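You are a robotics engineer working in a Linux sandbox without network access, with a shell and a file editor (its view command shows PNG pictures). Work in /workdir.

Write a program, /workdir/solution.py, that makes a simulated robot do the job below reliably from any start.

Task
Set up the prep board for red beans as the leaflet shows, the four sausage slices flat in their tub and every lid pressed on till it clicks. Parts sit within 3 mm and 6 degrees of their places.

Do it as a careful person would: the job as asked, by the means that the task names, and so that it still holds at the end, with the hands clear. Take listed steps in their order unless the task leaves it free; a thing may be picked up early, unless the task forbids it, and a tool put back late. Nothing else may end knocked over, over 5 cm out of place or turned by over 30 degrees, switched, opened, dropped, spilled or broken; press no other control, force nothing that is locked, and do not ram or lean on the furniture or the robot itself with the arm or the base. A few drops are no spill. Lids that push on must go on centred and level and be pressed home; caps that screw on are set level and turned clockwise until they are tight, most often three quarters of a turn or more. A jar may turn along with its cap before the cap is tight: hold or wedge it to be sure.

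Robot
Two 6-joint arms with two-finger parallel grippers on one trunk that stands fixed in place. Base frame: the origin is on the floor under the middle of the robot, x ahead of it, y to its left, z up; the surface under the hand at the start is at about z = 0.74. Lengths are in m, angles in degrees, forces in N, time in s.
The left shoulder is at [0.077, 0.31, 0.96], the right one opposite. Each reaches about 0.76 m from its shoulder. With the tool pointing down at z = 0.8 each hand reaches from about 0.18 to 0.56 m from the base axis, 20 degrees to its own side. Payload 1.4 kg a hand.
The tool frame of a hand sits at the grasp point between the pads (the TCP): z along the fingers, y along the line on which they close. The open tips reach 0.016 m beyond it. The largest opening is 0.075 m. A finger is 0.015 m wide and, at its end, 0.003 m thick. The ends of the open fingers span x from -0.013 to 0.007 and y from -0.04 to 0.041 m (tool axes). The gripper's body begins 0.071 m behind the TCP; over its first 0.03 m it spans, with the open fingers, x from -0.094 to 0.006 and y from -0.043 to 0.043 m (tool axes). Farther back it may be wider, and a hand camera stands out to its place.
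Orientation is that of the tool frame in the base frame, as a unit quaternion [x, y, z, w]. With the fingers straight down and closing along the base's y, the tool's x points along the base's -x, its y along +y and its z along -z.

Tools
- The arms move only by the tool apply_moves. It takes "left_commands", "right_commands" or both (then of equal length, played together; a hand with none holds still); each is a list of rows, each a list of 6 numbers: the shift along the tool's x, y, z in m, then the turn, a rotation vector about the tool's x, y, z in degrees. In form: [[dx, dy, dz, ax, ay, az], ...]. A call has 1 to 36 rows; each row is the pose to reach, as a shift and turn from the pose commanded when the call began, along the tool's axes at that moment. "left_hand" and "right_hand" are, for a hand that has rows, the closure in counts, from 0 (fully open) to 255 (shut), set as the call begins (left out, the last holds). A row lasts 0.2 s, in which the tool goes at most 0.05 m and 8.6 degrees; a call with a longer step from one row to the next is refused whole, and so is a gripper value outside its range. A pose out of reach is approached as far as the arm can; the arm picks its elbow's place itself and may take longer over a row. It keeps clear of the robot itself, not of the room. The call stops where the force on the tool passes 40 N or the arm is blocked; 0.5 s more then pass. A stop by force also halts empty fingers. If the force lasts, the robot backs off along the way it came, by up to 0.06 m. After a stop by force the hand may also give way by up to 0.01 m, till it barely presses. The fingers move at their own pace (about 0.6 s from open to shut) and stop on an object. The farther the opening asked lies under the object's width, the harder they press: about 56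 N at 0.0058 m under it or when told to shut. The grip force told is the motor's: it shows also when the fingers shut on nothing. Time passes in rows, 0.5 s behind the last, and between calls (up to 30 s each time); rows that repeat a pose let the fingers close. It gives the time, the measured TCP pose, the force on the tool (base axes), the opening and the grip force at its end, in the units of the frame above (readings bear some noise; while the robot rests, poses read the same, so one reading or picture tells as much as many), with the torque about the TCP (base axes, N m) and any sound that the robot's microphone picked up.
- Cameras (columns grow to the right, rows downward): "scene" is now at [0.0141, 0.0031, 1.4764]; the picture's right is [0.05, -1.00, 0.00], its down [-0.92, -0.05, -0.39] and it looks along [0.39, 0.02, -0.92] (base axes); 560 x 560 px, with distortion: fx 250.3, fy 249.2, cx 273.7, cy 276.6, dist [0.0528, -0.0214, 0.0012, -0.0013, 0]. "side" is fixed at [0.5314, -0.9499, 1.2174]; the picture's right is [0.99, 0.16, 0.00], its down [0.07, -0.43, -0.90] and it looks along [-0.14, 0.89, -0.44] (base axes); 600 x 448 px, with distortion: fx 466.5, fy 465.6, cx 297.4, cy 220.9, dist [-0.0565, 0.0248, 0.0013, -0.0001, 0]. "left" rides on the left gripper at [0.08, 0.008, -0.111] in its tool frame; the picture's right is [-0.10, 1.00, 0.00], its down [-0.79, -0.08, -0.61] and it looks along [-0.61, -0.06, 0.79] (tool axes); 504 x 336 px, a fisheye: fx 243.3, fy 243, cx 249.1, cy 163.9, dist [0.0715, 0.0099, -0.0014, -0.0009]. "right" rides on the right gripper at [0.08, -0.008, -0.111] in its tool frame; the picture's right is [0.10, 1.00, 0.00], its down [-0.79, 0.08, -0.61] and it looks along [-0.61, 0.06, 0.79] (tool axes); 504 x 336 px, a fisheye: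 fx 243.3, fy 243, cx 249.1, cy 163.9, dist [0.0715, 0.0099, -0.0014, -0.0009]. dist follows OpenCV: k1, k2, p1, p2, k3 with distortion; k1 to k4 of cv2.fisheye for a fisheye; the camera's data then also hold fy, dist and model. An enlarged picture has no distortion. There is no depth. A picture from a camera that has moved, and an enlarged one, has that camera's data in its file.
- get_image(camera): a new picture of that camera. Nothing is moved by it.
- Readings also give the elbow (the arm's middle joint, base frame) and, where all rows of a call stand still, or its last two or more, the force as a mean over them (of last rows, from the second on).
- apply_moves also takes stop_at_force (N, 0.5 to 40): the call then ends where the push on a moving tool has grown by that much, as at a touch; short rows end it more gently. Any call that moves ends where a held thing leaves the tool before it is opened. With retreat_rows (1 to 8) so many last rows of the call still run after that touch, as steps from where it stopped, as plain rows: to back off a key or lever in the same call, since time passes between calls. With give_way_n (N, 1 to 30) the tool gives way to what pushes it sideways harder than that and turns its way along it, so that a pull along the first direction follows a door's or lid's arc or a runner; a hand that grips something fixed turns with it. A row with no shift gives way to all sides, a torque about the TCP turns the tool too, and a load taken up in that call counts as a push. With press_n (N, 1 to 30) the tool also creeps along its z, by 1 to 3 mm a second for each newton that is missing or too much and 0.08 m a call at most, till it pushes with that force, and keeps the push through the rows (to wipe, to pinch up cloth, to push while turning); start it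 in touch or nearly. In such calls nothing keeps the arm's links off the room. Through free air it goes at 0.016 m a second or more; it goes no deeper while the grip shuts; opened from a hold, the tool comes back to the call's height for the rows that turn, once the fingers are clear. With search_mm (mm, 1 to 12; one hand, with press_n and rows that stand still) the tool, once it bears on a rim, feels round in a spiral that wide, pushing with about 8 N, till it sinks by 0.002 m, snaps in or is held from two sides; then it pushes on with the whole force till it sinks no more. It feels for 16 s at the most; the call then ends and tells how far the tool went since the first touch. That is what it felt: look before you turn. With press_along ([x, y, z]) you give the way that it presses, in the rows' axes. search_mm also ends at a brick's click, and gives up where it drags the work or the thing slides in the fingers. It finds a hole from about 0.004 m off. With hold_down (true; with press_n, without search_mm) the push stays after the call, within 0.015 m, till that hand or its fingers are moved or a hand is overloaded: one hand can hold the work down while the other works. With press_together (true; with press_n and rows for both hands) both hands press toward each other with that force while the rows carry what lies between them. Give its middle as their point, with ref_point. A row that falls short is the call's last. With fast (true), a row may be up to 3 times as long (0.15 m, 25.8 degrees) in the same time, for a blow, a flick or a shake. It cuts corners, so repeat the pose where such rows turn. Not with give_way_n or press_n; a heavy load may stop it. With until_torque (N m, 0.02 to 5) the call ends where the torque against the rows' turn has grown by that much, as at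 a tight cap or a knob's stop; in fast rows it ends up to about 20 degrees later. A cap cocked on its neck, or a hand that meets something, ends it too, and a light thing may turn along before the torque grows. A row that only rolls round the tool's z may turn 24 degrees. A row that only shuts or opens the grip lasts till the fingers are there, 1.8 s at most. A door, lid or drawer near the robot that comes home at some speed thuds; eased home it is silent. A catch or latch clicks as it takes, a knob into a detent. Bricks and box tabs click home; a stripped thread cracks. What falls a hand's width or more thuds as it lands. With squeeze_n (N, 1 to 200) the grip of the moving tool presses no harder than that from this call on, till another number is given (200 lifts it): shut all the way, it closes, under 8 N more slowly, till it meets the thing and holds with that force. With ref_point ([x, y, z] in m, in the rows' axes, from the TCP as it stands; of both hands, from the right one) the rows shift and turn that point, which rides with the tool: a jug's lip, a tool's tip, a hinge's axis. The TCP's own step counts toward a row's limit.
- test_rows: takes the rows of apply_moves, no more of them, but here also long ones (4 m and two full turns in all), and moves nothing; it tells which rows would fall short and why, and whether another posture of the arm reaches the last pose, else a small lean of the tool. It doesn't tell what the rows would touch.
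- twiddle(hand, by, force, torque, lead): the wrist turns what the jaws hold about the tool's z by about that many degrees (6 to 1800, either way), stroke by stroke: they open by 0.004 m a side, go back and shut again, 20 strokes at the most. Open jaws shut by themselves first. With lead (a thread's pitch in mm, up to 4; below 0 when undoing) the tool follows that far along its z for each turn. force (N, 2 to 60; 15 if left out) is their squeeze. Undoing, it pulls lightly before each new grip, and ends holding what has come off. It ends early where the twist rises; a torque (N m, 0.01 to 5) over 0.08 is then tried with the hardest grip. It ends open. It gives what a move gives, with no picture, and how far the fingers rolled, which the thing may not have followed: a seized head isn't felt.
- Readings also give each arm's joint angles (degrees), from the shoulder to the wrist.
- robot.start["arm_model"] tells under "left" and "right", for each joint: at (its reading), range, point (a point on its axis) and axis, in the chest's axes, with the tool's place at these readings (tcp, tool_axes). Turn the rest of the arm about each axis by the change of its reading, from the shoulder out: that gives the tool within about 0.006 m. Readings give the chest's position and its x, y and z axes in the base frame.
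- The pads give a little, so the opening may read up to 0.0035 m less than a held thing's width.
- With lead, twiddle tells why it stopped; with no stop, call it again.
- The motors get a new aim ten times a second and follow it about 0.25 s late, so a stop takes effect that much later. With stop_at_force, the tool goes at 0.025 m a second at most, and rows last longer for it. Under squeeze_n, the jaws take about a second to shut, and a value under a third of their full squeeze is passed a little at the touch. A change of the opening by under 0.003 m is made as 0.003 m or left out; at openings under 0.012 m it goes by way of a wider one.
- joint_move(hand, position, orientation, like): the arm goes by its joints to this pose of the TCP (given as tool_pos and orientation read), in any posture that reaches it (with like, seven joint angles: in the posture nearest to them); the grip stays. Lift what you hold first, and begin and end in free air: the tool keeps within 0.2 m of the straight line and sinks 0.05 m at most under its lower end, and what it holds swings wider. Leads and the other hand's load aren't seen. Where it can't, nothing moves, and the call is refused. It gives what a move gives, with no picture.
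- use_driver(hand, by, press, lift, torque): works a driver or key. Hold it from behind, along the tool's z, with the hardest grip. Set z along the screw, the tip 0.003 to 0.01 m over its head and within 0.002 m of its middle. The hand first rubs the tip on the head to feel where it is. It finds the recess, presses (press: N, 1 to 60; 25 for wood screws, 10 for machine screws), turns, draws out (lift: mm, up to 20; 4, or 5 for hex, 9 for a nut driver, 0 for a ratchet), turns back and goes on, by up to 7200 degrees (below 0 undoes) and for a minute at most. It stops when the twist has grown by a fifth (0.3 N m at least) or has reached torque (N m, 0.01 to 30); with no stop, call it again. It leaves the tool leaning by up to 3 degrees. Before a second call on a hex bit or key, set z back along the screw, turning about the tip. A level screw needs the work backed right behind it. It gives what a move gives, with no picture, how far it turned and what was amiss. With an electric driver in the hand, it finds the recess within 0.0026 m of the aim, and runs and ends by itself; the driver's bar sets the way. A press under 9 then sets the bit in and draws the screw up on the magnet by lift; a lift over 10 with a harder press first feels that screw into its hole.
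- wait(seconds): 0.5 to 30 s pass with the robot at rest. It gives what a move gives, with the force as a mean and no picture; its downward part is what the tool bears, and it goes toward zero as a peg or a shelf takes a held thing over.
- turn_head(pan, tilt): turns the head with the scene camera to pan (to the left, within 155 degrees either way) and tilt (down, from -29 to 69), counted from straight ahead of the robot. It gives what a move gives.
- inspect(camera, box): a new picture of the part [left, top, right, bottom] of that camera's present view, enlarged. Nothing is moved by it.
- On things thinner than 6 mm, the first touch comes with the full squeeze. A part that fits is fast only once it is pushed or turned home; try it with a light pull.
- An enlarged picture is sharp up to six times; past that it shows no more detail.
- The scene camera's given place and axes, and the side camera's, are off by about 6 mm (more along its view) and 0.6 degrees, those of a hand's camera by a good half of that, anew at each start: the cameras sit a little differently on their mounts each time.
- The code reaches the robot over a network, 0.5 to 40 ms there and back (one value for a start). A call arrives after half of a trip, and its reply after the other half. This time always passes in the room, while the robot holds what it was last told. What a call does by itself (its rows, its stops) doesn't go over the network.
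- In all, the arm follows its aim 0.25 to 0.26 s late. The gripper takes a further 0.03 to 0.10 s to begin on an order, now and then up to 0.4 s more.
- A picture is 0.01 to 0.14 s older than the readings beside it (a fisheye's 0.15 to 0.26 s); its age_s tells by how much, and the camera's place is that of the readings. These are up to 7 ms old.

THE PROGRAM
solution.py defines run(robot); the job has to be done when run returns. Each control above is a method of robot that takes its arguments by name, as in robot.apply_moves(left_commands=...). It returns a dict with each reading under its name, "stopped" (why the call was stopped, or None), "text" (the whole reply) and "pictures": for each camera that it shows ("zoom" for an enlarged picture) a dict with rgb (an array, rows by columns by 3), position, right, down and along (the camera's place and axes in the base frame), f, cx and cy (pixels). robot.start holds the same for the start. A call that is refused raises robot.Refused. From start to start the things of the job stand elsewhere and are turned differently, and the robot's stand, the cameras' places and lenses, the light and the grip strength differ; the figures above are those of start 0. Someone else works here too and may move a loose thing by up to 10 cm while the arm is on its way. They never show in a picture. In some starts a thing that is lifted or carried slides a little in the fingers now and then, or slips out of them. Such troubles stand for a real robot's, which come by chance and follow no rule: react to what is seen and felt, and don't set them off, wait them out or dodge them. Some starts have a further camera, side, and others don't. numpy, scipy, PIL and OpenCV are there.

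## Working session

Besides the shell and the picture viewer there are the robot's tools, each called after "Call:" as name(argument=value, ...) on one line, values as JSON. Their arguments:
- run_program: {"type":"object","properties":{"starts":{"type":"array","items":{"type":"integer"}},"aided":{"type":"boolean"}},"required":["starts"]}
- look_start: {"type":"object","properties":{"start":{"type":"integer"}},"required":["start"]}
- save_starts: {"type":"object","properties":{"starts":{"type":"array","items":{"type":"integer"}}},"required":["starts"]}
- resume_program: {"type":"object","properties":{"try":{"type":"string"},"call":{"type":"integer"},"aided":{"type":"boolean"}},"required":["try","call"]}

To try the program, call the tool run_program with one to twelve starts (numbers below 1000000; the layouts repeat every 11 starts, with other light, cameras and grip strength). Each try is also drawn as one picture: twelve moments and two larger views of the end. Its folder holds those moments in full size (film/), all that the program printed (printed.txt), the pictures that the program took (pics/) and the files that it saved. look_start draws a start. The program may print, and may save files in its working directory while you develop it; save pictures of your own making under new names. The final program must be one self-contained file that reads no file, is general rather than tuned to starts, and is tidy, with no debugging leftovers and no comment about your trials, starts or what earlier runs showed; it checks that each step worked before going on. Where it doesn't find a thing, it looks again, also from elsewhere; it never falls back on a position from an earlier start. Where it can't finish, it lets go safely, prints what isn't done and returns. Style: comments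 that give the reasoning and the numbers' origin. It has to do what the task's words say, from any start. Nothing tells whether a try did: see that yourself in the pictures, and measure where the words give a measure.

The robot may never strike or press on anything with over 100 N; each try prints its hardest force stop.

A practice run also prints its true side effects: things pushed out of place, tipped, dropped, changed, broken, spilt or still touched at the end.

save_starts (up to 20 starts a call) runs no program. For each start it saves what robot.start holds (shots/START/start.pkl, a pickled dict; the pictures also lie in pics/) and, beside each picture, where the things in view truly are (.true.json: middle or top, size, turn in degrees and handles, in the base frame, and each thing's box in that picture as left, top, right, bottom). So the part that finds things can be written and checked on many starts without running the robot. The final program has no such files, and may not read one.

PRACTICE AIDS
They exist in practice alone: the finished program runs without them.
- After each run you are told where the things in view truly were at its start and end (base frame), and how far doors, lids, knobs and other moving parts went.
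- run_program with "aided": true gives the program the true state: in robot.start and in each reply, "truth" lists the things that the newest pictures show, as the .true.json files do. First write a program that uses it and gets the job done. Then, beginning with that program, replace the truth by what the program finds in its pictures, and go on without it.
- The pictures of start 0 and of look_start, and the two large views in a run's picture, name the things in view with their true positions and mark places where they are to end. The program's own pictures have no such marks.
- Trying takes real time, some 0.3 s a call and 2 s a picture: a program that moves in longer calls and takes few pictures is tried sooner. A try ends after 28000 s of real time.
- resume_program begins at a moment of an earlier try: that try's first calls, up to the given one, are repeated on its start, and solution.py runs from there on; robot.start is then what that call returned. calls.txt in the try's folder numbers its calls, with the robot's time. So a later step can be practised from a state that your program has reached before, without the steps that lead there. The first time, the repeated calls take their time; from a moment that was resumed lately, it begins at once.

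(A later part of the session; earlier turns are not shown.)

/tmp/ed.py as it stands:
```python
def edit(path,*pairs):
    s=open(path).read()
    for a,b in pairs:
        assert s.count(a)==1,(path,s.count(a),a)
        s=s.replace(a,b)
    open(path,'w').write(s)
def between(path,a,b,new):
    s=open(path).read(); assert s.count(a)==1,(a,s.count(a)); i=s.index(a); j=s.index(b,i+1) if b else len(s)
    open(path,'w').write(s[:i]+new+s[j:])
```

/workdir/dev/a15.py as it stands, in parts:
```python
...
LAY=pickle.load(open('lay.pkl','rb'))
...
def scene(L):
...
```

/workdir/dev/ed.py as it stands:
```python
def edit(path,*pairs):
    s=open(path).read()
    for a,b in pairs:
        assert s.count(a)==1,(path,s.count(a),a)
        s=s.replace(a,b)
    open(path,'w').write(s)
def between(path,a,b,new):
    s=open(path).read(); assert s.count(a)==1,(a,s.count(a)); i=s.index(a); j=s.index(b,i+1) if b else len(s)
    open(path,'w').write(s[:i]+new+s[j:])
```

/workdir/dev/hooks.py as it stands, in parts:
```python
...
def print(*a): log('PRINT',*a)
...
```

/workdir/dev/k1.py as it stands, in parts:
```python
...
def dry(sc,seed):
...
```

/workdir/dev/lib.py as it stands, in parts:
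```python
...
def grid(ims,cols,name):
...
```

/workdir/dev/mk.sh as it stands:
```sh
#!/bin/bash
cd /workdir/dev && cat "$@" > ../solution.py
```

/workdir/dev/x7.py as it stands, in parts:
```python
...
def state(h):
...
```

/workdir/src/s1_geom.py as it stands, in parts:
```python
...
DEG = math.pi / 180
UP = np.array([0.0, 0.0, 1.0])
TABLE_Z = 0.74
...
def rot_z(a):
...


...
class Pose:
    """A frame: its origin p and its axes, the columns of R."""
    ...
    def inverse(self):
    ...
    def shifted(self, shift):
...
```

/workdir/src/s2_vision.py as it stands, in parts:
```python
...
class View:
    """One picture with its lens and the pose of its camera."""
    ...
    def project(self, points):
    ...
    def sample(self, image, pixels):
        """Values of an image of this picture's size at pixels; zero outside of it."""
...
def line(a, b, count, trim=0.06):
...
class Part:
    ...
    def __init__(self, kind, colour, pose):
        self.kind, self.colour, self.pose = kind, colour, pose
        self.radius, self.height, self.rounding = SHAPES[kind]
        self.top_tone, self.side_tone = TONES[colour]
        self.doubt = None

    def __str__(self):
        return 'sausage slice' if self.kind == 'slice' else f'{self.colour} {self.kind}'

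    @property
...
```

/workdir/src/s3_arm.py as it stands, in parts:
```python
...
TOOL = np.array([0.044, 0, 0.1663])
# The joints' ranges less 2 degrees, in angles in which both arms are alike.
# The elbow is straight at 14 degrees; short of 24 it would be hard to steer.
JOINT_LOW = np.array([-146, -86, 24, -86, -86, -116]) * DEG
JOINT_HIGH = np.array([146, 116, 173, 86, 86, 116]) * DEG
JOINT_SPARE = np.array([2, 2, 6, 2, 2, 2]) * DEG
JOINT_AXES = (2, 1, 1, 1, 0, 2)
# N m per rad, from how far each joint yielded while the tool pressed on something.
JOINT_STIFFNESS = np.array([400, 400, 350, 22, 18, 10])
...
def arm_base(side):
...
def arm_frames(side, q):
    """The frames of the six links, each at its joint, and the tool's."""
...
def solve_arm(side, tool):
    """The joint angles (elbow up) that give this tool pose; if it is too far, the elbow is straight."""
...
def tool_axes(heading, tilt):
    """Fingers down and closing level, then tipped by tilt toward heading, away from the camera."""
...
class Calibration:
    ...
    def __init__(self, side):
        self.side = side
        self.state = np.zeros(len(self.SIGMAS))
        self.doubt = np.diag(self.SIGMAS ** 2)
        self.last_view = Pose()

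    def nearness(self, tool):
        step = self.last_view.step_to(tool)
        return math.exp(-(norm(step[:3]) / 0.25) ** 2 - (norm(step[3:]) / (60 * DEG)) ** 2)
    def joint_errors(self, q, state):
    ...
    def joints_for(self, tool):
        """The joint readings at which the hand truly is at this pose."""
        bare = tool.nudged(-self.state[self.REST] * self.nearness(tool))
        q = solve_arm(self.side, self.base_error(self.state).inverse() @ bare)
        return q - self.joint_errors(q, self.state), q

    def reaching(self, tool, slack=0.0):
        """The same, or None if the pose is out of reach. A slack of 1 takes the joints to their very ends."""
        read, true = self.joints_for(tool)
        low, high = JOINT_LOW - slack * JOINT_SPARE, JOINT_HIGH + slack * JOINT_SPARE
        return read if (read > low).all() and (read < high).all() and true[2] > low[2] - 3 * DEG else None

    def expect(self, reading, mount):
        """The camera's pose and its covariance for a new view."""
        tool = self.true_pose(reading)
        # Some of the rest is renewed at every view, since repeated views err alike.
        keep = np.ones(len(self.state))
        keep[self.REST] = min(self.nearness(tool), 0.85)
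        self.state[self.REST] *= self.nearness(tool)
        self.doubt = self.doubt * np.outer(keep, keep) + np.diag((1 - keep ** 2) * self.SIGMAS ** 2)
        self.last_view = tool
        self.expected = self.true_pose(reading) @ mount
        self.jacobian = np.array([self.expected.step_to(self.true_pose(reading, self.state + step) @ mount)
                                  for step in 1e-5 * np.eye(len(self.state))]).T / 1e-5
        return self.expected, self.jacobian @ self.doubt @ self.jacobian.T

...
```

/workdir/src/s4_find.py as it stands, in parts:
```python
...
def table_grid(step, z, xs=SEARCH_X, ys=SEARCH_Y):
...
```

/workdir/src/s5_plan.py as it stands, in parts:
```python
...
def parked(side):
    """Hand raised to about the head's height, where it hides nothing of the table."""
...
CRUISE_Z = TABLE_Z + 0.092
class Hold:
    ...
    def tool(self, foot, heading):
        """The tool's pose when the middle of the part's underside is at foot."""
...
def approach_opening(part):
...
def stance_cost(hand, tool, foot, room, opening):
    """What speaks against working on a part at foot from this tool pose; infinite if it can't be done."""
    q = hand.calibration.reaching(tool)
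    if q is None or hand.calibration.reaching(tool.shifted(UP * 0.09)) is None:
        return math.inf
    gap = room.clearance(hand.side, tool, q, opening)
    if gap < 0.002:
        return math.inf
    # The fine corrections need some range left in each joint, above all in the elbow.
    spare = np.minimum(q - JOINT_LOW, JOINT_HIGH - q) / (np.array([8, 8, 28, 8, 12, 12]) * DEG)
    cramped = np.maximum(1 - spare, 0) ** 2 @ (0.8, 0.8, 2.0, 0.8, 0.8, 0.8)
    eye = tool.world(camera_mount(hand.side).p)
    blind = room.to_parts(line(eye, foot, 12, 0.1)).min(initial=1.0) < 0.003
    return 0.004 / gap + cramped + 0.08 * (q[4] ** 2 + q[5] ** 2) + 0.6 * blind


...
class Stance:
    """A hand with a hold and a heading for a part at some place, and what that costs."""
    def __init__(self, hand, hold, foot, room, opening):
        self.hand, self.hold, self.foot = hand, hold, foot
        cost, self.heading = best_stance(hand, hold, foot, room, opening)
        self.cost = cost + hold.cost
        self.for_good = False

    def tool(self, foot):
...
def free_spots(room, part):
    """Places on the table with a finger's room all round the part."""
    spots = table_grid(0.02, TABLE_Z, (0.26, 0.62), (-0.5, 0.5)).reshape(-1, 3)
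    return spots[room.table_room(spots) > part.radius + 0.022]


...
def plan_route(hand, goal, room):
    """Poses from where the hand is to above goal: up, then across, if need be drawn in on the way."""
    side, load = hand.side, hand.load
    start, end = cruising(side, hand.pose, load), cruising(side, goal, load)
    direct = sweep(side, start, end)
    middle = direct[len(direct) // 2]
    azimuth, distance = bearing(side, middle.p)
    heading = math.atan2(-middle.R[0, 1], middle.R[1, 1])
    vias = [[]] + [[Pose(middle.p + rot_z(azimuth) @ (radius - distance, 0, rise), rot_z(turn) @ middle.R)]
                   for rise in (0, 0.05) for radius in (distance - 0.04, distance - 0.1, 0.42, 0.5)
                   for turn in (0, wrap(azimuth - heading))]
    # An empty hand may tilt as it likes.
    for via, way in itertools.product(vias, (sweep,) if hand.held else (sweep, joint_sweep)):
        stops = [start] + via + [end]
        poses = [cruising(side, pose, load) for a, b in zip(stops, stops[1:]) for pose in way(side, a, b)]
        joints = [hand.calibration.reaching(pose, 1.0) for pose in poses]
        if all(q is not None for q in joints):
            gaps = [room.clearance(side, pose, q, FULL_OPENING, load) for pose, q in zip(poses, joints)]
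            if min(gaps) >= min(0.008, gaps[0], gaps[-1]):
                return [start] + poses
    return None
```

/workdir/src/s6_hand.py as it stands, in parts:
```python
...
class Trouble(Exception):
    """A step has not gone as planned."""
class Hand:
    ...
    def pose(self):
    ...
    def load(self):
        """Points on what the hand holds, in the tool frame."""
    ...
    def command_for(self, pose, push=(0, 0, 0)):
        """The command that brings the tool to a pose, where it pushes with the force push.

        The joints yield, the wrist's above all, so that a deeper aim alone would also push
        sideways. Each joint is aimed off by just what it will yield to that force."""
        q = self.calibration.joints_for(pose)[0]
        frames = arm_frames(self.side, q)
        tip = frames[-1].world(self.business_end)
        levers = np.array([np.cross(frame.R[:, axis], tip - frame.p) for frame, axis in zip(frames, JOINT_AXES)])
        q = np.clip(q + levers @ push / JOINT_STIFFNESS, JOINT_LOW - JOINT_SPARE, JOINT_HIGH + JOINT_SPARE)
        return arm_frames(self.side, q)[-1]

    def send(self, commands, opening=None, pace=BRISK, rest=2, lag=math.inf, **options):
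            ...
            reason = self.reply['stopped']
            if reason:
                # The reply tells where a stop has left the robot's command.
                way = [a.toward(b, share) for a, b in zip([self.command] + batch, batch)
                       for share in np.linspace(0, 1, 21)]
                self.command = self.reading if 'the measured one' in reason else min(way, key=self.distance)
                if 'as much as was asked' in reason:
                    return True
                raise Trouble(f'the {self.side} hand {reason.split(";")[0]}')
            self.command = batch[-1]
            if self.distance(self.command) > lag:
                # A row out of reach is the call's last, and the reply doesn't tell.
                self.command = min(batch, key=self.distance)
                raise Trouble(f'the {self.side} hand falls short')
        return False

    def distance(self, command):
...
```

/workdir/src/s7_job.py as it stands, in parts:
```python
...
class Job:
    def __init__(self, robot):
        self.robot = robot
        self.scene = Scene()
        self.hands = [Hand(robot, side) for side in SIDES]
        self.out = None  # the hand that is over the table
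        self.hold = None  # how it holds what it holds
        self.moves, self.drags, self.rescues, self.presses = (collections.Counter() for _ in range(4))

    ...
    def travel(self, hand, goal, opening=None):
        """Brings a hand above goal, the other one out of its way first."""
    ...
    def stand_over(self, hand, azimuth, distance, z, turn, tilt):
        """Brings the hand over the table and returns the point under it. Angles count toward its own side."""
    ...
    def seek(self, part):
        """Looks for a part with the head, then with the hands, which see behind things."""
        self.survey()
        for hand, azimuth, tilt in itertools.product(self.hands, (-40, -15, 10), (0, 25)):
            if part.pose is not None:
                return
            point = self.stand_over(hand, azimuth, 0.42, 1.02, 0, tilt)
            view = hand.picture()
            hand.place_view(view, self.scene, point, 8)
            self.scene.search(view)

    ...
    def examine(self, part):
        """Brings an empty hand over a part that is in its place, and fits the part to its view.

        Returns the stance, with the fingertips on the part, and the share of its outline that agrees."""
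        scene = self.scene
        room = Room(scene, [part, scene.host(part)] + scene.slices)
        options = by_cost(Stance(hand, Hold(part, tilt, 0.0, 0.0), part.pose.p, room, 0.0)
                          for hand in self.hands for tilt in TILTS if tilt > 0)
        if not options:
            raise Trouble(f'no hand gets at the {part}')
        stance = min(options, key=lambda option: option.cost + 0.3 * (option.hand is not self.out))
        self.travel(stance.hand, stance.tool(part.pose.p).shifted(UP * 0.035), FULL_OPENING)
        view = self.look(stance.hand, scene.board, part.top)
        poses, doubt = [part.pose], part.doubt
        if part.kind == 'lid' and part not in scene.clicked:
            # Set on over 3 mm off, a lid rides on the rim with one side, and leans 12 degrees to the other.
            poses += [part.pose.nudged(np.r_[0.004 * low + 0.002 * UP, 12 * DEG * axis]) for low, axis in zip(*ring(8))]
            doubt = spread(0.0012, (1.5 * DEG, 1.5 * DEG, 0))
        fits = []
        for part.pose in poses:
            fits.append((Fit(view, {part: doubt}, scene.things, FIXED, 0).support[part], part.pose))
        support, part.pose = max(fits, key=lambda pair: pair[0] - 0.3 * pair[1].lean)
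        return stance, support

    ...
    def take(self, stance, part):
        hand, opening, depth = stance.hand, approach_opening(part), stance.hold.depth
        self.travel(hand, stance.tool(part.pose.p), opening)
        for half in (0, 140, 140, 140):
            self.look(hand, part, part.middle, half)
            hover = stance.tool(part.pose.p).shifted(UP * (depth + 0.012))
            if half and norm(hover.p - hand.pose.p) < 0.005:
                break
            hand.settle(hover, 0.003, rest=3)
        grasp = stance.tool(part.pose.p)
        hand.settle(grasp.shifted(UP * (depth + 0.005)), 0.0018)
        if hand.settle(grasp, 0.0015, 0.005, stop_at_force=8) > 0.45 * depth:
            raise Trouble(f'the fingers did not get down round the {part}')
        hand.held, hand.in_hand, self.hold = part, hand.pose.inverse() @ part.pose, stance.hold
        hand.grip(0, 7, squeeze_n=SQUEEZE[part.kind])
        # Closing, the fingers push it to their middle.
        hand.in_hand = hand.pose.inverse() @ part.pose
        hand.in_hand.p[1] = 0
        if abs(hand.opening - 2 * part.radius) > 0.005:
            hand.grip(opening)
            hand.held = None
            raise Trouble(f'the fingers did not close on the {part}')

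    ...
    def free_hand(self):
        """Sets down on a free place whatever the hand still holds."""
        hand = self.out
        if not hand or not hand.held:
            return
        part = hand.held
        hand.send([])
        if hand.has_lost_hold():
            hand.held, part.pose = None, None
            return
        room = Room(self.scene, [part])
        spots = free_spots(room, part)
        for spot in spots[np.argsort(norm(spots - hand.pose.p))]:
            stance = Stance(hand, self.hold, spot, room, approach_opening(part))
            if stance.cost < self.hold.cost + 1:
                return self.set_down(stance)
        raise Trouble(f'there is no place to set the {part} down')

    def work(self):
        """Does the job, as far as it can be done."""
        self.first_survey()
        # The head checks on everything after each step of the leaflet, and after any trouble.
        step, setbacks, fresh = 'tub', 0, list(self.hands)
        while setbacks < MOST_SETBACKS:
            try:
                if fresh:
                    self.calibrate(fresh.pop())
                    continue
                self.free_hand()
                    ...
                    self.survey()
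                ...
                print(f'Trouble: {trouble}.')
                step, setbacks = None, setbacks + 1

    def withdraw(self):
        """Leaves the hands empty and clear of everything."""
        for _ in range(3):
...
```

Call:
run_program(starts=[11,21,33,34,35], aided=true)

```text
start 11: the program ran to its end; ended at 102 s after 51 calls; force stops 1, the hardest at 40 N; side effects: none; picture: runs/028_start11/film.png
truly, at the start (base frame, m): prep board middle [0.515, 0.129, 0.751], turned -91.0 degrees; celery tub middle [0.547, 0.467, 0.77], turned -88.0 degrees; pepper tub middle [0.704, 0.359, 0.77], turned -99.0 degrees; onion tub middle [0.661, 0.087, 0.77], turned 171.0 degrees; sausage tub middle [0.665, 0.484, 0.77], turned 124.0 degrees; cajun seasoning jar middle [0.539, 0.342, 0.768], turned 148.0 degrees; black pepper jar middle [0.362, 0.289, 0.768], turned -154.0 degrees; bouillon jar middle [0.407, 0.439, 0.768], turned 152.0 degrees; thyme jar middle [0.666, 0.206, 0.768], turned 4.0 degrees; thick sausage slice middle [0.356, -0.288, 0.746], turned 159.0 degrees; thick sausage slice middle [0.357, 0.043, 0.746], turned 145.0 degrees; thick sausage slice middle [0.657, -0.032, 0.746], turned -80.0 degrees; thick sausage slice middle [0.357, -0.211, 0.746], turned -132.0 degrees; tub lid middle [0.604, -0.127, 0.747], turned -92.0 degrees; tub lid middle [0.633, -0.434, 0.747], turned 105.0 degrees; tub lid middle [0.452, -0.359, 0.747], turned -108.0 degrees
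truly, at the end (base frame, m): prep board middle [0.515, 0.129, 0.751], turned -91.0 degrees; celery tub middle [0.547, 0.467, 0.77], turned -88.0 degrees; pepper tub middle [0.704, 0.359, 0.77], turned -99.0 degrees; onion tub middle [0.661, 0.087, 0.77], turned 171.0 degrees; sausage tub middle [0.665, 0.484, 0.77], turned 124.0 degrees; cajun seasoning jar middle [0.539, 0.342, 0.768], turned 148.0 degrees; black pepper jar middle [0.362, 0.289, 0.768], turned -154.0 degrees; bouillon jar middle [0.407, 0.439, 0.768], turned 152.0 degrees; thyme jar middle [0.666, 0.206, 0.768], turned 4.0 degrees; thick sausage slice middle [0.356, -0.288, 0.746], turned 159.0 degrees; thick sausage slice middle [0.357, 0.043, 0.746], turned 145.0 degrees; thick sausage slice middle [0.657, -0.032, 0.746], turned -80.0 degrees; thick sausage slice middle [0.357, -0.211, 0.746], turned -132.0 degrees; tub lid middle [0.604, -0.127, 0.747], turned -92.0 degrees; tub lid middle [0.633, -0.434, 0.747], turned 105.0 degrees; tub lid middle [0.452, -0.359, 0.747], turned -108.0 degrees
l [0.3, -0.2, 0.1] [-3.0, -3.0, 2.0] wrist [86.9, 87.2, 86.6, 86.5] 44:44/2 38:39/1 34:33/3 30:31/0 26:25/2 22:16/1
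r [2.8, -0.8, 5.3] [17.0, -2.0, 10.0] wrist [83.9, 80.3, 78.7, 77.1] 44:44/1 38:39/1 34:33/4 30:31/1 26:31/27!

start 21: the program ran to its end; ended at 102 s after 52 calls; force stops 0; side effects: none; picture: runs/028_start21/film.png
truly, at the start (base frame, m): prep board middle [0.509, 0.085, 0.751], turned -88.0 degrees; celery tub middle [0.7, 0.425, 0.77], turned 104.0 degrees; pepper tub middle [0.361, 0.31, 0.77], turned -113.0 degrees; onion tub middle [0.65, 0.196, 0.77], turned -100.0 degrees; sausage tub middle [0.593, 0.528, 0.77], turned -93.0 degrees; cajun seasoning jar middle [0.726, 0.52, 0.768], turned -44.0 degrees; black pepper jar middle [0.499, 0.332, 0.768], turned 87.0 degrees; bouillon jar middle [0.606, 0.375, 0.768], turned -6.0 degrees; thyme jar middle [0.494, 0.497, 0.768], turned 91.0 degrees; thick sausage slice middle [0.496, -0.301, 0.746], turned 7.0 degrees; thick sausage slice middle [0.366, 0.076, 0.746], turned -150.0 degrees; thick sausage slice middle [0.419, -0.144, 0.746], turned -47.0 degrees; thick sausage slice middle [0.294, 0.109, 0.746], turned -83.0 degrees; tub lid middle [0.657, -0.123, 0.747], turned 29.0 degrees; tub lid middle [0.641, -0.389, 0.747], turned -145.0 degrees; tub lid middle [0.38, -0.379, 0.747], turned -17.0 degrees
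truly, at the end (base frame, m): prep board middle [0.509, 0.085, 0.751], turned -88.0 degrees; celery tub middle [0.7, 0.425, 0.77], turned 104.0 degrees; pepper tub middle [0.361, 0.31, 0.77], turned -113.0 degrees; onion tub middle [0.65, 0.196, 0.77], turned -100.0 degrees; sausage tub middle [0.593, 0.528, 0.77], turned -93.0 degrees; cajun seasoning jar middle [0.726, 0.52, 0.768], turned -44.0 degrees; black pepper jar middle [0.499, 0.332, 0.768], turned 87.0 degrees; bouillon jar middle [0.606, 0.375, 0.768], turned -6.0 degrees; thyme jar middle [0.494, 0.497, 0.768], turned 91.0 degrees; thick sausage slice middle [0.496, -0.301, 0.746], turned 7.0 degrees; thick sausage slice middle [0.366, 0.076, 0.746], turned -150.0 degrees; thick sausage slice middle [0.419, -0.144, 0.746], turned -47.0 degrees; thick sausage slice middle [0.294, 0.109, 0.746], turned -83.0 degrees; tub lid middle [0.657, -0.123, 0.747], turned 29.0 degrees; tub lid middle [0.641, -0.389, 0.747], turned -145.0 degrees; tub lid middle [0.38, -0.379, 0.747], turned -17.0 degrees
l [-0.4, 0.3, -0.3] [-3.0, 1.0, -0.0] wrist [86.8, 86.9, 87.1, 87.2] 44:44/1 38:37/3 34:34/1 30:28/2 26:26/1 22:20/1
r [0.1, -1.0, -1.9] [-15.0, 5.0, 1.0] wrist [86.9, 86.9, 86.9, 87.1] 44:45/1 38:38/1 34:34/1 30:32/1 26:26/2 22:23/2

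start 33: the program ran to its end; ended at 104 s after 51 calls; force stops 1, the hardest at 40 N; side effects: none; picture: runs/028_start33/film.png
truly, at the start (base frame, m): prep board middle [0.515, 0.129, 0.751], turned -91.0 degrees; celery tub middle [0.547, 0.467, 0.77], turned -88.0 degrees; pepper tub middle [0.704, 0.358, 0.77], turned -99.0 degrees; onion tub middle [0.661, 0.087, 0.77], turned 171.0 degrees; sausage tub middle [0.665, 0.484, 0.77], turned 124.0 degrees; cajun seasoning jar middle [0.539, 0.341, 0.768], turned 148.0 degrees; black pepper jar middle [0.362, 0.289, 0.768], turned -154.0 degrees; bouillon jar middle [0.407, 0.439, 0.768], turned 152.0 degrees; thyme jar middle [0.666, 0.206, 0.768], turned 4.0 degrees; thick sausage slice middle [0.356, -0.288, 0.746], turned 159.0 degrees; thick sausage slice middle [0.357, 0.043, 0.746], turned 145.0 degrees; thick sausage slice middle [0.657, -0.032, 0.746], turned -80.0 degrees; thick sausage slice middle [0.357, -0.212, 0.746], turned -132.0 degrees; tub lid middle [0.604, -0.127, 0.747], turned -92.0 degrees; tub lid middle [0.632, -0.434, 0.747], turned 105.0 degrees; tub lid middle [0.452, -0.359, 0.747], turned -108.0 degrees
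truly, at the end (base frame, m): prep board middle [0.515, 0.129, 0.751], turned -91.0 degrees; celery tub middle [0.547, 0.467, 0.77], turned -88.0 degrees; pepper tub middle [0.704, 0.358, 0.77], turned -99.0 degrees; onion tub middle [0.661, 0.087, 0.77], turned 171.0 degrees; sausage tub middle [0.665, 0.484, 0.77], turned 124.0 degrees; cajun seasoning jar middle [0.539, 0.341, 0.768], turned 148.0 degrees; black pepper jar middle [0.362, 0.289, 0.768], turned -154.0 degrees; bouillon jar middle [0.407, 0.439, 0.768], turned 152.0 degrees; thyme jar middle [0.666, 0.206, 0.768], turned 4.0 degrees; thick sausage slice middle [0.356, -0.288, 0.746], turned 159.0 degrees; thick sausage slice middle [0.357, 0.043, 0.746], turned 145.0 degrees; thick sausage slice middle [0.657, -0.032, 0.746], turned -80.0 degrees; thick sausage slice middle [0.357, -0.212, 0.746], turned -132.0 degrees; tub lid middle [0.604, -0.127, 0.747], turned -92.0 degrees; tub lid middle [0.632, -0.434, 0.747], turned 105.0 degrees; tub lid middle [0.452, -0.359, 0.747], turned -108.0 degrees
l [0.0, 0.2, 0.2] [1.0, 1.0, 2.0] wrist [86.7, 87.4, 87.2, 86.7] 44:43/2 38:38/1 34:36/1 30:33/1 26:28/2 22:19/1
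r [2.2, 0.2, 4.7] [14.0, 4.0, 9.0] wrist [83.8, 80.1, 78.5, 77.1] 44:44/0 38:37/4 34:34/4 30:31/2 26:30/27!

start 34: the program ran to its end; ended at 103 s after 52 calls; force stops 0; side effects: none; picture: runs/028_start34/film.png
truly, at the start (base frame, m): prep board middle [0.567, 0.129, 0.751], turned -90.0 degrees; celery tub middle [0.424, 0.383, 0.77], turned 139.0 degrees; pepper tub middle [0.387, 0.503, 0.77], turned 14.0 degrees; onion tub middle [0.686, 0.367, 0.77], turned -16.0 degrees; sausage tub middle [0.373, 0.243, 0.77], turned 48.0 degrees; cajun seasoning jar middle [0.47, 0.537, 0.768], turned 66.0 degrees; black pepper jar middle [0.503, 0.392, 0.768], turned 152.0 degrees; bouillon jar middle [0.5, 0.46, 0.768], turned -15.0 degrees; thyme jar middle [0.688, 0.041, 0.768], turned -123.0 degrees; thick sausage slice middle [0.337, 0.139, 0.746], turned 9.0 degrees; thick sausage slice middle [0.694, 0.161, 0.746], turned 26.0 degrees; thick sausage slice middle [0.356, -0.111, 0.746], turned 59.0 degrees; thick sausage slice middle [0.429, -0.405, 0.746], turned 142.0 degrees; tub lid middle [0.675, -0.1, 0.747], turned 106.0 degrees; tub lid middle [0.684, -0.248, 0.747], turned -145.0 degrees; tub lid middle [0.791, -0.363, 0.747], turned 68.0 degrees
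truly, at the end (base frame, m): prep board middle [0.567, 0.129, 0.751], turned -90.0 degrees; celery tub middle [0.424, 0.383, 0.77], turned 139.0 degrees; pepper tub middle [0.387, 0.503, 0.77], turned 14.0 degrees; onion tub middle [0.686, 0.367, 0.77], turned -16.0 degrees; sausage tub middle [0.373, 0.243, 0.77], turned 48.0 degrees; cajun seasoning jar middle [0.47, 0.537, 0.768], turned 66.0 degrees; black pepper jar middle [0.503, 0.392, 0.768], turned 152.0 degrees; bouillon jar middle [0.5, 0.46, 0.768], turned -15.0 degrees; thyme jar middle [0.688, 0.041, 0.768], turned -123.0 degrees; thick sausage slice middle [0.337, 0.139, 0.746], turned 9.0 degrees; thick sausage slice middle [0.694, 0.161, 0.746], turned 26.0 degrees; thick sausage slice middle [0.356, -0.111, 0.746], turned 59.0 degrees; thick sausage slice middle [0.429, -0.405, 0.746], turned 142.0 degrees; tub lid middle [0.675, -0.1, 0.747], turned 106.0 degrees; tub lid middle [0.684, -0.248, 0.747], turned -145.0 degrees; tub lid middle [0.791, -0.363, 0.747], turned 68.0 degrees
l [-0.2, 0.0, -0.8] [-4.0, 4.0, 0.0] wrist [86.7, 87.0, 87.1, 87.2] 44:45/2 38:38/2 34:34/1 30:32/2 26:26/0 22:23/1
r [0.2, -0.0, 1.9] [3.0, 6.0, 4.0] wrist [87.0, 86.6, 86.4, 86.0] 44:44/3 38:39/3 34:36/0 30:33/2 26:28/0 22:24/3

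start 35: the program ran to its end; ended at 102 s after 52 calls; force stops 0; side effects: none; picture: runs/028_start35/film.png
truly, at the start (base frame, m): prep board middle [0.431, -0.012, 0.751], turned -176.0 degrees; celery tub middle [0.343, 0.364, 0.77], turned 56.0 degrees; pepper tub middle [0.366, 0.14, 0.77], turned -16.0 degrees; onion tub middle [0.707, 0.389, 0.77], turned -75.0 degrees; sausage tub middle [0.49, 0.407, 0.77], turned -149.0 degrees; cajun seasoning jar middle [0.476, 0.198, 0.768], turned -157.0 degrees; black pepper jar middle [0.76, 0.238, 0.768], turned -154.0 degrees; bouillon jar middle [0.668, 0.069, 0.768], turned -45.0 degrees; thyme jar middle [0.639, 0.278, 0.768], turned -116.0 degrees; thick sausage slice middle [0.516, -0.517, 0.746], turned 40.0 degrees; thick sausage slice middle [0.664, -0.119, 0.746], turned 72.0 degrees; thick sausage slice middle [0.617, -0.29, 0.746], turned 154.0 degrees; thick sausage slice middle [0.304, -0.309, 0.746], turned 83.0 degrees; tub lid middle [0.563, -0.445, 0.747], turned 89.0 degrees; tub lid middle [0.735, -0.446, 0.747], turned -49.0 degrees; tub lid middle [0.393, -0.471, 0.747], turned 68.0 degrees
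truly, at the end (base frame, m): prep board middle [0.431, -0.012, 0.751], turned -176.0 degrees; celery tub middle [0.343, 0.364, 0.77], turned 56.0 degrees; pepper tub middle [0.366, 0.14, 0.77], turned -16.0 degrees; onion tub middle [0.707, 0.389, 0.77], turned -75.0 degrees; sausage tub middle [0.49, 0.407, 0.77], turned -149.0 degrees; cajun seasoning jar middle [0.476, 0.198, 0.768], turned -157.0 degrees; black pepper jar middle [0.76, 0.238, 0.768], turned -154.0 degrees; bouillon jar middle [0.668, 0.069, 0.768], turned -45.0 degrees; thyme jar middle [0.639, 0.278, 0.768], turned -116.0 degrees; thick sausage slice middle [0.516, -0.517, 0.746], turned 40.0 degrees; thick sausage slice middle [0.664, -0.119, 0.746], turned 72.0 degrees; thick sausage slice middle [0.617, -0.29, 0.746], turned 154.0 degrees; thick sausage slice middle [0.304, -0.309, 0.746], turned 83.0 degrees; tub lid middle [0.563, -0.445, 0.747], turned 89.0 degrees; tub lid middle [0.735, -0.446, 0.747], turned -49.0 degrees; tub lid middle [0.393, -0.471, 0.747], turned 68.0 degrees
l [-0.6, -0.1, -1.8] [-10.0, -7.0, -1.0] wrist [86.7, 87.0, 87.2, 87.5] 44:44/0 38:39/1 34:35/2 30:31/1 26:28/0 22:21/2
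r [-0.6, 0.6, -0.6] [-1.0, 3.0, -0.0] wrist [86.9, 86.7, 86.9, 86.7] 44:44/1 38:37/1 34:33/3 30:30/2 26:26/2 22:24/1
```

```bash
cd /workdir/dev; cat k1.py; python3 - <<'E'
from lib import *
np.set_printoptions(precision=1,suppress=True,linewidth=200)
for az,d,z,turn,tilt in ((-35, 0.40, 0.93, 0, 15), (-30, 0.42, 0.90, 40, 10), (-15, 0.48, 0.90, -25, 35),(-15,.42,1.02,0,0),(-15,.42,1.02,0,25),(-15,.38,.98,0,5),(-15,.44,1.0,0,30)):
    m=DEG; p=arm_base('left')*(1,1,0)+rot_z(az*m)@(d,0,z)
    print(np.degrees(solve_arm('left',Pose(p,tool_axes((az+turn)*m,tilt*DEG)))))
E
```

```text
# kinematic dry run of the whole job's planning
from a15 import *
import random
class R:
    class Refused(Exception): pass
class KH(H):
    held=None; load=np.zeros((0,3))
class KJ(Job):
    def __init__(s,sc,rng):
        s.robot=R; s.scene=sc; s.hands=[KH(d) for d in SIDES]; s.out=None; s.L=[]; s.n=0; s.worst=[]
        for h in s.hands:
            h.calibration.state[:6]=rng.normal(0,1.7*DEG,6); h.pose=parked(h.side)
        s.moves,s.drags,s.rescues,s.presses=(collections.Counter() for _ in range(4))
    def travel(s,h,goal,opening=None):
        if s.out not in (None,h): s.park()
        s.out=h
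        if not plan_route(h,goal,Room(s.scene,[h.held])): raise Trouble(f'no route {h.side} {goal.p}')
        h.pose=goal
    def first_survey(s): pass
    def calibrate(s,h): pass
    def survey(s): s.park()
    def free_hand(s):
        if s.out and s.out.held: s.out.held=None; s.out.load=np.zeros((0,3))
    def confirm(s,p): return True
    def note(s,tag,st,part):
        c=st.cost/(2 if st.for_good else 1)
        if c>2.9: s.L.append(f'{tag} {part} c{c:.1f} t{round(st.hold.tilt/DEG)}')
    def take(s,st,part):
        h=st.hand; s.travel(h,st.tool(part.pose.p)); s.n+=1; s.note('take',st,part)
        h.held=part; h.load=Part(part.kind,part.colour,h.pose.inverse()@part.pose).hull()
    def set_down(s,st):
        h=st.hand; p=h.held; s.travel(h,st.tool(st.foot)); s.note('put',st,p); p.pose=Pose(st.foot); h.held=None; h.load=np.zeros((0,3))
    seat=fill_in=put_on=set_down
    def press_home(s,lid):
        room=Room(s.scene,[lid,s.scene.host(lid)]+s.scene.slices)
        if not by_cost(Stance(h,Hold(lid,t,0,0),lid.pose.p,room,0) for h in s.hands for t in TILTS if t>0): raise Trouble('press')
        s.scene.clicked.append(lid)
    def draw_in(s,d,p):
        s.drags[p]+=1; s.travel(d.hand,d.tool(p.pose.p,p.height)); p.pose=p.pose.shifted(d.pull*.85); s.L.append(f'drag {p}')
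import lib
def dry(sc,seed):
    j=KJ(sc,np.random.default_rng(seed)); T=[]
    lib.print=lambda m:T.append(m[9:70])
    t0=time.time(); j.work(); del lib.print
    return f"n{j.n} resc{sum(j.rescues.values())} {time.time()-t0:.0f}s {j.L} {collections.Counter(T) or ''} LEFT {[str(p) for p in sc.all_parts[1:] if not sc.is_done(p)]}"
if __name__=='__main__':
    for seed in map(int,sys.argv[1:]):
        for s,L in enumerate(LAY): print(s,seed,dry(scene(L),seed*100+s),flush=True)
[-35.   24.5  85.3  55.2  -0.   -0. ]
[-28.8  34.9  76.2  61.1  -6.2 -38.3]
[-11.6  28.3  91.1  29.   15.8  23.9]
[-15.   55.9  13.8 110.3   0.    0. ]
[-15.   20.1  72.6  62.3   0.    0. ]
[-15.   30.3  65.4  79.3  -0.   -0. ]
[-15.   19.1  79.9  50.9  -0.    0. ]
```

```bash
cd /workdir/dev; python3 - <<'E'
from lib import *
ims=[]
for s in range(11):
    o=pickle.load(open(glob.glob(f'/workdir/runs/006_start{s}/out.pkl')[0],'rb'))
    v=View(o['full'])
    g=table_grid(0.004,TABLE_Z,(0.1,1.1),(-1.1,-0.1))
    im=v.sample(v.rgb.astype(np.float32),v.project(g)).astype(np.uint8)[::-1,::-1,::-1].copy()
    for y in (-0.5,-0.7): 
        c=int((-0.1-y)/0.004); cv2.line(im,(c,0),(c,8),(0,0,255),1)
    for x in (0.3,0.5,0.7,0.9):
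        r=int((1.1-x)/0.004); cv2.line(im,(0,r),(8,r),(0,0,255),1)
    cv2.putText(im,str(s),(220,240),0,.6,(0,0,255),2); ims.append(im)
grid(ims,4,'right')
E
```

```text
(no output)
```

View /workdir/pics/right.png

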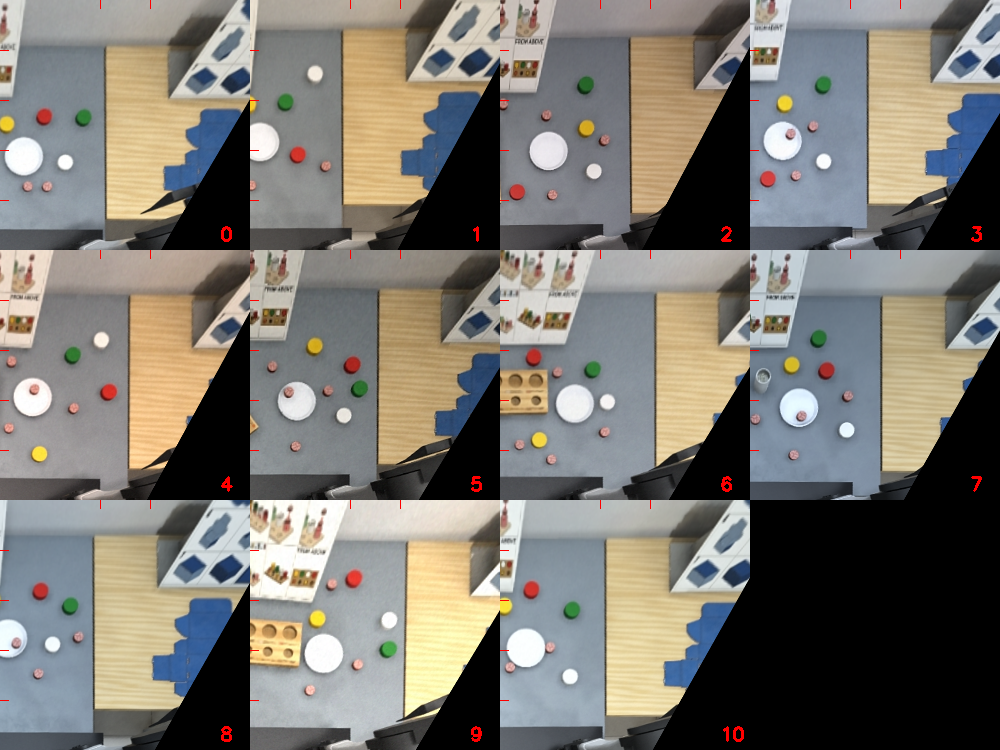

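```bash
cd /workdir; cp -r src src_bak2; cd dev; python3 - <<'E'
from ed import *
edit('../src/s3_arm.py',
("""# The joints' ranges less 2 degrees, in angles in which both arms are alike.
# The elbow is straight at 14 degrees; short of 24 it would be hard to steer.
JOINT_LOW = np.array([-146, -86, 24, -86, -86, -116]) * DEG
JOINT_HIGH = np.array([146, 116, 173, 86, 86, 116]) * DEG
JOINT_SPARE = np.array([2, 2, 6, 2, 2, 2]) * DEG
""","""# The joints' ranges less their readings' errors, in angles in which both arms are alike.
# The elbow is straight at 14 degrees; short of 26 it would be hard to steer.
JOINT_LOW = np.array([-142, -82, 26, -80, -79, -108]) * DEG
JOINT_HIGH = np.array([142, 112, 168, 84, 79, 108]) * DEG
# Places to work at are planned within these; on the way and in pressing, there is this much more.
JOINT_SPARE = 3 * DEG
"""),
("""        self.last_view = Pose()

    def nearness""","""        self.last_view = Pose()
        self.caution = 0.0  # how much more than foreseen the elbow's and the wrist's ranges fall short

    def nearness"""))
between('../src/s3_arm.py',"        return q - self.joint_errors(q, self.state), q","    def expect(",'''        return q - self.joint_errors(q, self.state)

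    def ranges(self, spare=0.0):
        """The lowest and the highest readings that the joints can be driven to.

        If the hand truly is pitched farther in than it is read, the elbow stalls in
        stretching and the wrist in bending up to two degrees sooner for each degree."""
        sooner = 2 * max(0.0, self.state[1:4].sum()) + self.caution
        return JOINT_LOW - spare + (0, 0, sooner, 0, 0, 0), JOINT_HIGH + spare - (0, 0, 0, sooner, 0, 0)

    def reaching(self, tool, spare=0.0):
        """The joint readings for a true pose, or None if it is out of reach."""
        q, (low, high) = self.joints_for(tool), self.ranges(spare)
        return q if (q > low).all() and (q < high).all() else None

    def confine(self, q):
        """Joint readings brought into range; for the elbow, the hand is drawn in without turning."""
        low, high = self.ranges(JOINT_SPARE)
        return np.clip(q + max(0.0, low[2] - q[2]) * np.array([0, -0.5, 1, -0.5, 0, 0]), low, high)

''')
edit('../src/s5_plan.py',
("""    if q is None or hand.calibration.reaching(tool.shifted(UP * 0.09)) is None:
        return math.inf
""","""    if q is None or hand.calibration.reaching(tool.shifted(UP * (CRUISE_Z + 0.004 - foot[2]))) is None:
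        return math.inf
"""),
("""    spare = np.minimum(q - JOINT_LOW, JOINT_HIGH - q) / (np.array([8, 8, 28, 8, 12, 12]) * DEG)
""","""    low, high = hand.calibration.ranges()
    spare = np.minimum(q - low, high - q) / (np.array([8, 8, 26, 8, 10, 10]) * DEG)
"""),
("""    \"\"\"Places on the table with a finger's room all round the part.\"\"\"
    spots = table_grid(0.02, TABLE_Z, (0.26, 0.62), (-0.5, 0.5)).reshape(-1, 3)""",
"""    \"\"\"Places on the table, short of the next bench, with a finger's room all round the part.\"\"\"
    spots = table_grid(0.02, TABLE_Z, (0.26, 0.62), (-0.42, 0.5)).reshape(-1, 3)"""),
("hand.calibration.reaching(pose, 1.0)","hand.calibration.reaching(pose, JOINT_SPARE)"))
edit('../src/s6_hand.py',
("q = self.calibration.joints_for(pose)[0]","q = self.calibration.confine(self.calibration.joints_for(pose))"),
("""        q = np.clip(q + levers @ push / JOINT_STIFFNESS, JOINT_LOW - JOINT_SPARE, JOINT_HIGH + JOINT_SPARE)
        return arm_frames(self.side, q)[-1]""","""        return arm_frames(self.side, self.calibration.confine(q + levers @ push / JOINT_STIFFNESS))[-1]"""),
("""                raise Trouble(f'the {self.side} hand {reason.split(";")[0]}')
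""","""                raise self.stall(reason.split(';')[0])
"""),
("""                raise Trouble(f'the {self.side} hand falls short')
        return False
""","""                raise self.stall('falls short')
        return False

    def stall(self, what):
        \"\"\"The trouble of a stop. Near the end of the elbow's or the wrist's range, that is cut shorter.\"\"\"
        q, (low, high) = solve_arm(self.side, self.reading), self.calibration.ranges()
        spare = min(q[2] - low[2], high[3] - q[3])
        if spare < 8 * DEG:
            self.calibration.caution += max(0.0, spare) + 4 * DEG
        return Trouble(f'the {self.side} hand {what}')
"""))
E
cat a15.py; python3 - <<'E'
import sys; sys.path.insert(0,'/workdir/dev')
E
```

```text
from lib import *
LAY=pickle.load(open('lay.pkl','rb'))
class H:
    def __init__(s,side): s.side=side; s.calibration=Calibration(side)
HS=[H(s) for s in SIDES]
def scene(L):
    sc=Scene(); sc.board=Board(Pose(*L['board'])); sc.leaflet=Leaflet(Pose(*L['leaf'])); sc.wall=L['wall']
    for p,x in zip(sc.all_parts,L['parts']): p.pose=Pose(x)
    return sc
def best(part,foot,room,op):
    o=[(c+ho.cost,h.side[0],round(ho.tilt/DEG),round(ho.bite*1e3),round(wrap(hd-bearing(h.side,foot)[0])/DEG)) for h in HS for ho in holds(part) for c,hd in [best_stance(h,ho,foot,room,op)]]
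    return min(o)
if __name__=='__main__':
  for s,L in enumerate(LAY):
    t0=time.time(); sc=scene(L); out=[]
    for p in sc.all_parts[1:]:
        r=min(bearing(h,p.pose.p)[1] for h in SIDES)
        if r<.55: continue
        b=best(p,p.pose.p,Room(sc,[p]),approach_opening(p))
        if b[0]>2.5: out.append(f'{p} r={r:.3f} now={b[0]:.1f},{b[1:]} bare={best(p,p.pose.p,Room(sc,sc.parts),approach_opening(p))[0]:.1f}')
    print(s,round(time.time()-t0),*out,sep='\n   ')
```

```bash
cd /workdir/dev; python3 - <<'E'
from ed import *
edit('../src/s6_hand.py',("self.calibration.caution += max(0.0, spare) + 4 * DEG","self.calibration.caution = min(self.calibration.caution + max(0.0, spare) + 4 * DEG, 12 * DEG)"))
edit('k1.py',("h.calibration.state[:6]=rng.normal(0,1.7*DEG,6); h.pose=parked(h.side)",
"h.calibration.state[:6]=rng.normal(0,1.5*DEG,6)*[.5,0,0,0,1,1]+EPS[0]*DEG*np.array([0,.25,0,.75,0,0]); h.calibration.state[10:13]=np.array([.003,0,.0013])*EPS[0]; h.pose=parked(h.side)"),
("import random\n","import random\nEPS=[0]\n"),
("        for s,L in enumerate(LAY): print(s,seed,dry(scene(L),seed*100+s),flush=True)","        EPS[0]=seed\n        for s,L in enumerate(LAY): print(s,seed,dry(scene(L),abs(seed)*100+s),flush=True)"))
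E
(python3 k1.py 7 > k7.txt 2>&1 &) ; timeout 570 python3 k1.py -4 > km4.txt 2>&1; cat k7.txt km4.txt
```

```text
0 7 n18 resc0 82s []  LEFT []
1 7 n19 resc1 58s ['drag white lid']  LEFT []
2 7 n16 resc0 49s ['drag green lid']  LEFT []
3 7 n16 resc0 46s ['drag green lid']  LEFT []
4 7 n16 resc0 66s ['drag white lid']  LEFT []
5 7 n34 resc0 114s [] Counter({'no route left [0.4052 0.0392 0.8041].': 15}) LEFT ['green tub', 'green lid']
6 7 n16 resc0 82s []  LEFT []
0 -4 n19 resc0 82s []  LEFT []
1 -4 n20 resc2 53s ['drag white lid']  LEFT []
2 -4 n16 resc0 50s ['drag green lid']  LEFT []
3 -4 n16 resc0 47s ['drag green lid']  LEFT []
4 -4 n16 resc0 64s ['drag white lid']  LEFT []
5 -4 n21 resc0 59s []  LEFT []
6 -4 n17 resc0 84s []  LEFT []
7 -4 n16 resc0 72s []  LEFT []
```

```bash
cd /workdir/dev; sleep 200; tail -n +8 k7.txt; python3 - <<'E'
from ed import *
edit('../src/s2_vision.py',("""        self.doubt = None

    def __str__(self):
        return 'sausage""","""        self.doubt = None
        self.mishaps = collections.Counter()  # by the hand's side and tilt

    def __str__(self):
        return 'sausage"""))
edit('../src/s5_plan.py',
("""    q = hand.calibration.reaching(tool)
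    if q is None or hand.calibration.reaching(tool.shifted(UP * (CRUISE_Z + 0.004 - foot[2]))) is None:
        return math.inf
""","""    q = hand.calibration.reaching(tool)
    raised = None if q is None else hand.calibration.reaching(tool.shifted(UP * (CRUISE_Z + 0.004 - foot[2])))
    if raised is None:
        return math.inf
"""),
("""    spare = np.minimum(q - low, high - q) / (np.array([8, 8, 26, 8, 10, 10]) * DEG)
""","""    spare = np.minimum(q - low, high - np.maximum(q, raised)) / (np.array([8, 8, 26, 12, 10, 10]) * DEG)
"""),
("""        self.cost = cost + hold.cost
        self.for_good = False
""","""        self.cost = cost + hold.cost + hold.part.mishaps[hand.side, hold.tilt]
        self.for_good = False

    def blame(self):
        \"\"\"It has led to trouble, so others are preferred from now on.\"\"\"
        self.hold.part.mishaps[self.hand.side, self.hold.tilt] += 1
"""))
edit('../src/s7_job.py',
("        self.hold = None  # how it holds what it holds\n","        self.stance = None  # the last one that it took up\n"),
("""        stance = min(options, key=lambda option: option.cost + 0.3 * (option.hand is not self.out))
""","""        stance = self.stance = min(options, key=lambda option: option.cost + 0.3 * (option.hand is not self.out))
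"""),
("""        self.travel(hand, stance.tool(part.pose.p), opening)
        for half""","""        self.stance = stance
        self.travel(hand, stance.tool(part.pose.p), opening)
        for half"""),
("hand.held, hand.in_hand, self.hold = part, hand.pose.inverse() @ part.pose, stance.hold","hand.held, hand.in_hand = part, hand.pose.inverse() @ part.pose"),
("""            stance = Stance(hand, self.hold, spot, room, approach_opening(part))
            if stance.cost < self.hold.cost + 1:
""","""            stance = Stance(hand, self.stance.hold, spot, room, approach_opening(part))
            if stance.cost < stance.hold.cost + part.mishaps[hand.side, stance.hold.tilt] + 1:
"""),
("""                step, setbacks = None, setbacks + 1
""","""                step, setbacks = None, setbacks + 1
                if self.stance:
                    self.stance.blame()
"""))
edit('k1.py',("s.out=None; s.L=[]","s.out=None; s.stance=None; s.L=[]"),("h=st.hand; s.travel(h,st.tool(part.pose.p)); s.n+=1","h=st.hand; s.stance=st; s.travel(h,st.tool(part.pose.p)); s.n+=1"))
E
```

```text
7 7 n16 resc0 74s []  LEFT []
8 7 n16 resc0 54s []  LEFT []
9 7 n18 resc0 50s ['drag red lid', 'drag sausage slice']  LEFT []
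10 7 n18 resc0 56s []  LEFT []
```

```bash
cd /workdir/dev; python3 - <<'E'
from lib import *
np.set_printoptions(precision=0,suppress=True,linewidth=200)
for az,d,z,turn,tilt in ((-15,.40,1.0,0,20),(-15,.36,1.0,0,15),(-15,.34,1.0,0,10),(-15,.42,1.0,-50,20),(-15,.42,1.0,50,20),(-15,.46,0.98,-50,25),(-15,.44,0.96,-60,15)):
    m=DEG; p=arm_base('left')*(1,1,0)+rot_z(az*m)@(d,0,z)
    print(az,d,z,turn,tilt,np.degrees(solve_arm('left',Pose(p,tool_axes((az+turn)*m,tilt*DEG)))))
E
```

```text
-15 0.4 1.0 0 20 [-15.  20.  77.  64.   0.   0.]
-15 0.36 1.0 0 15 [-15.  15.  82.  68.   0.  -0.]
-15 0.34 1.0 0 10 [-15.  16.  81.  73.  -0.   0.]
-15 0.42 1.0 -50 20 [-13.  29.  63.  75.  16.  50.]
-15 0.42 1.0 50 20 [-17.  29.  63.  75. -16. -50.]
-15 0.46 0.98 -50 25 [-12.  35.  58.  71.  20.  50.]
-15 0.44 0.96 -60 15 [-15.  37.  58.  77.  13.  59.]
```

```bash
cd /workdir/dev; python3 - <<'E'
from ed import *
edit('../src/s7_job.py',
("""        for hand, azimuth, tilt in itertools.product(self.hands, (-40, -15, 10), (0, 25)):
            if part.pose is not None:
                return
            point = self.stand_over(hand, azimuth, 0.42, 1.02, 0, tilt)
""","""        for turn, hand, azimuth in itertools.product((0, -40, 40), self.hands, (-40, -15, 10)):
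            if part.pose is not None:
                return
            point = self.stand_over(hand, azimuth, 0.38, 0.97, turn, 20)
"""))
E
./mk.sh ../src/s*.py hooks.py
```

```text
(no output)
```

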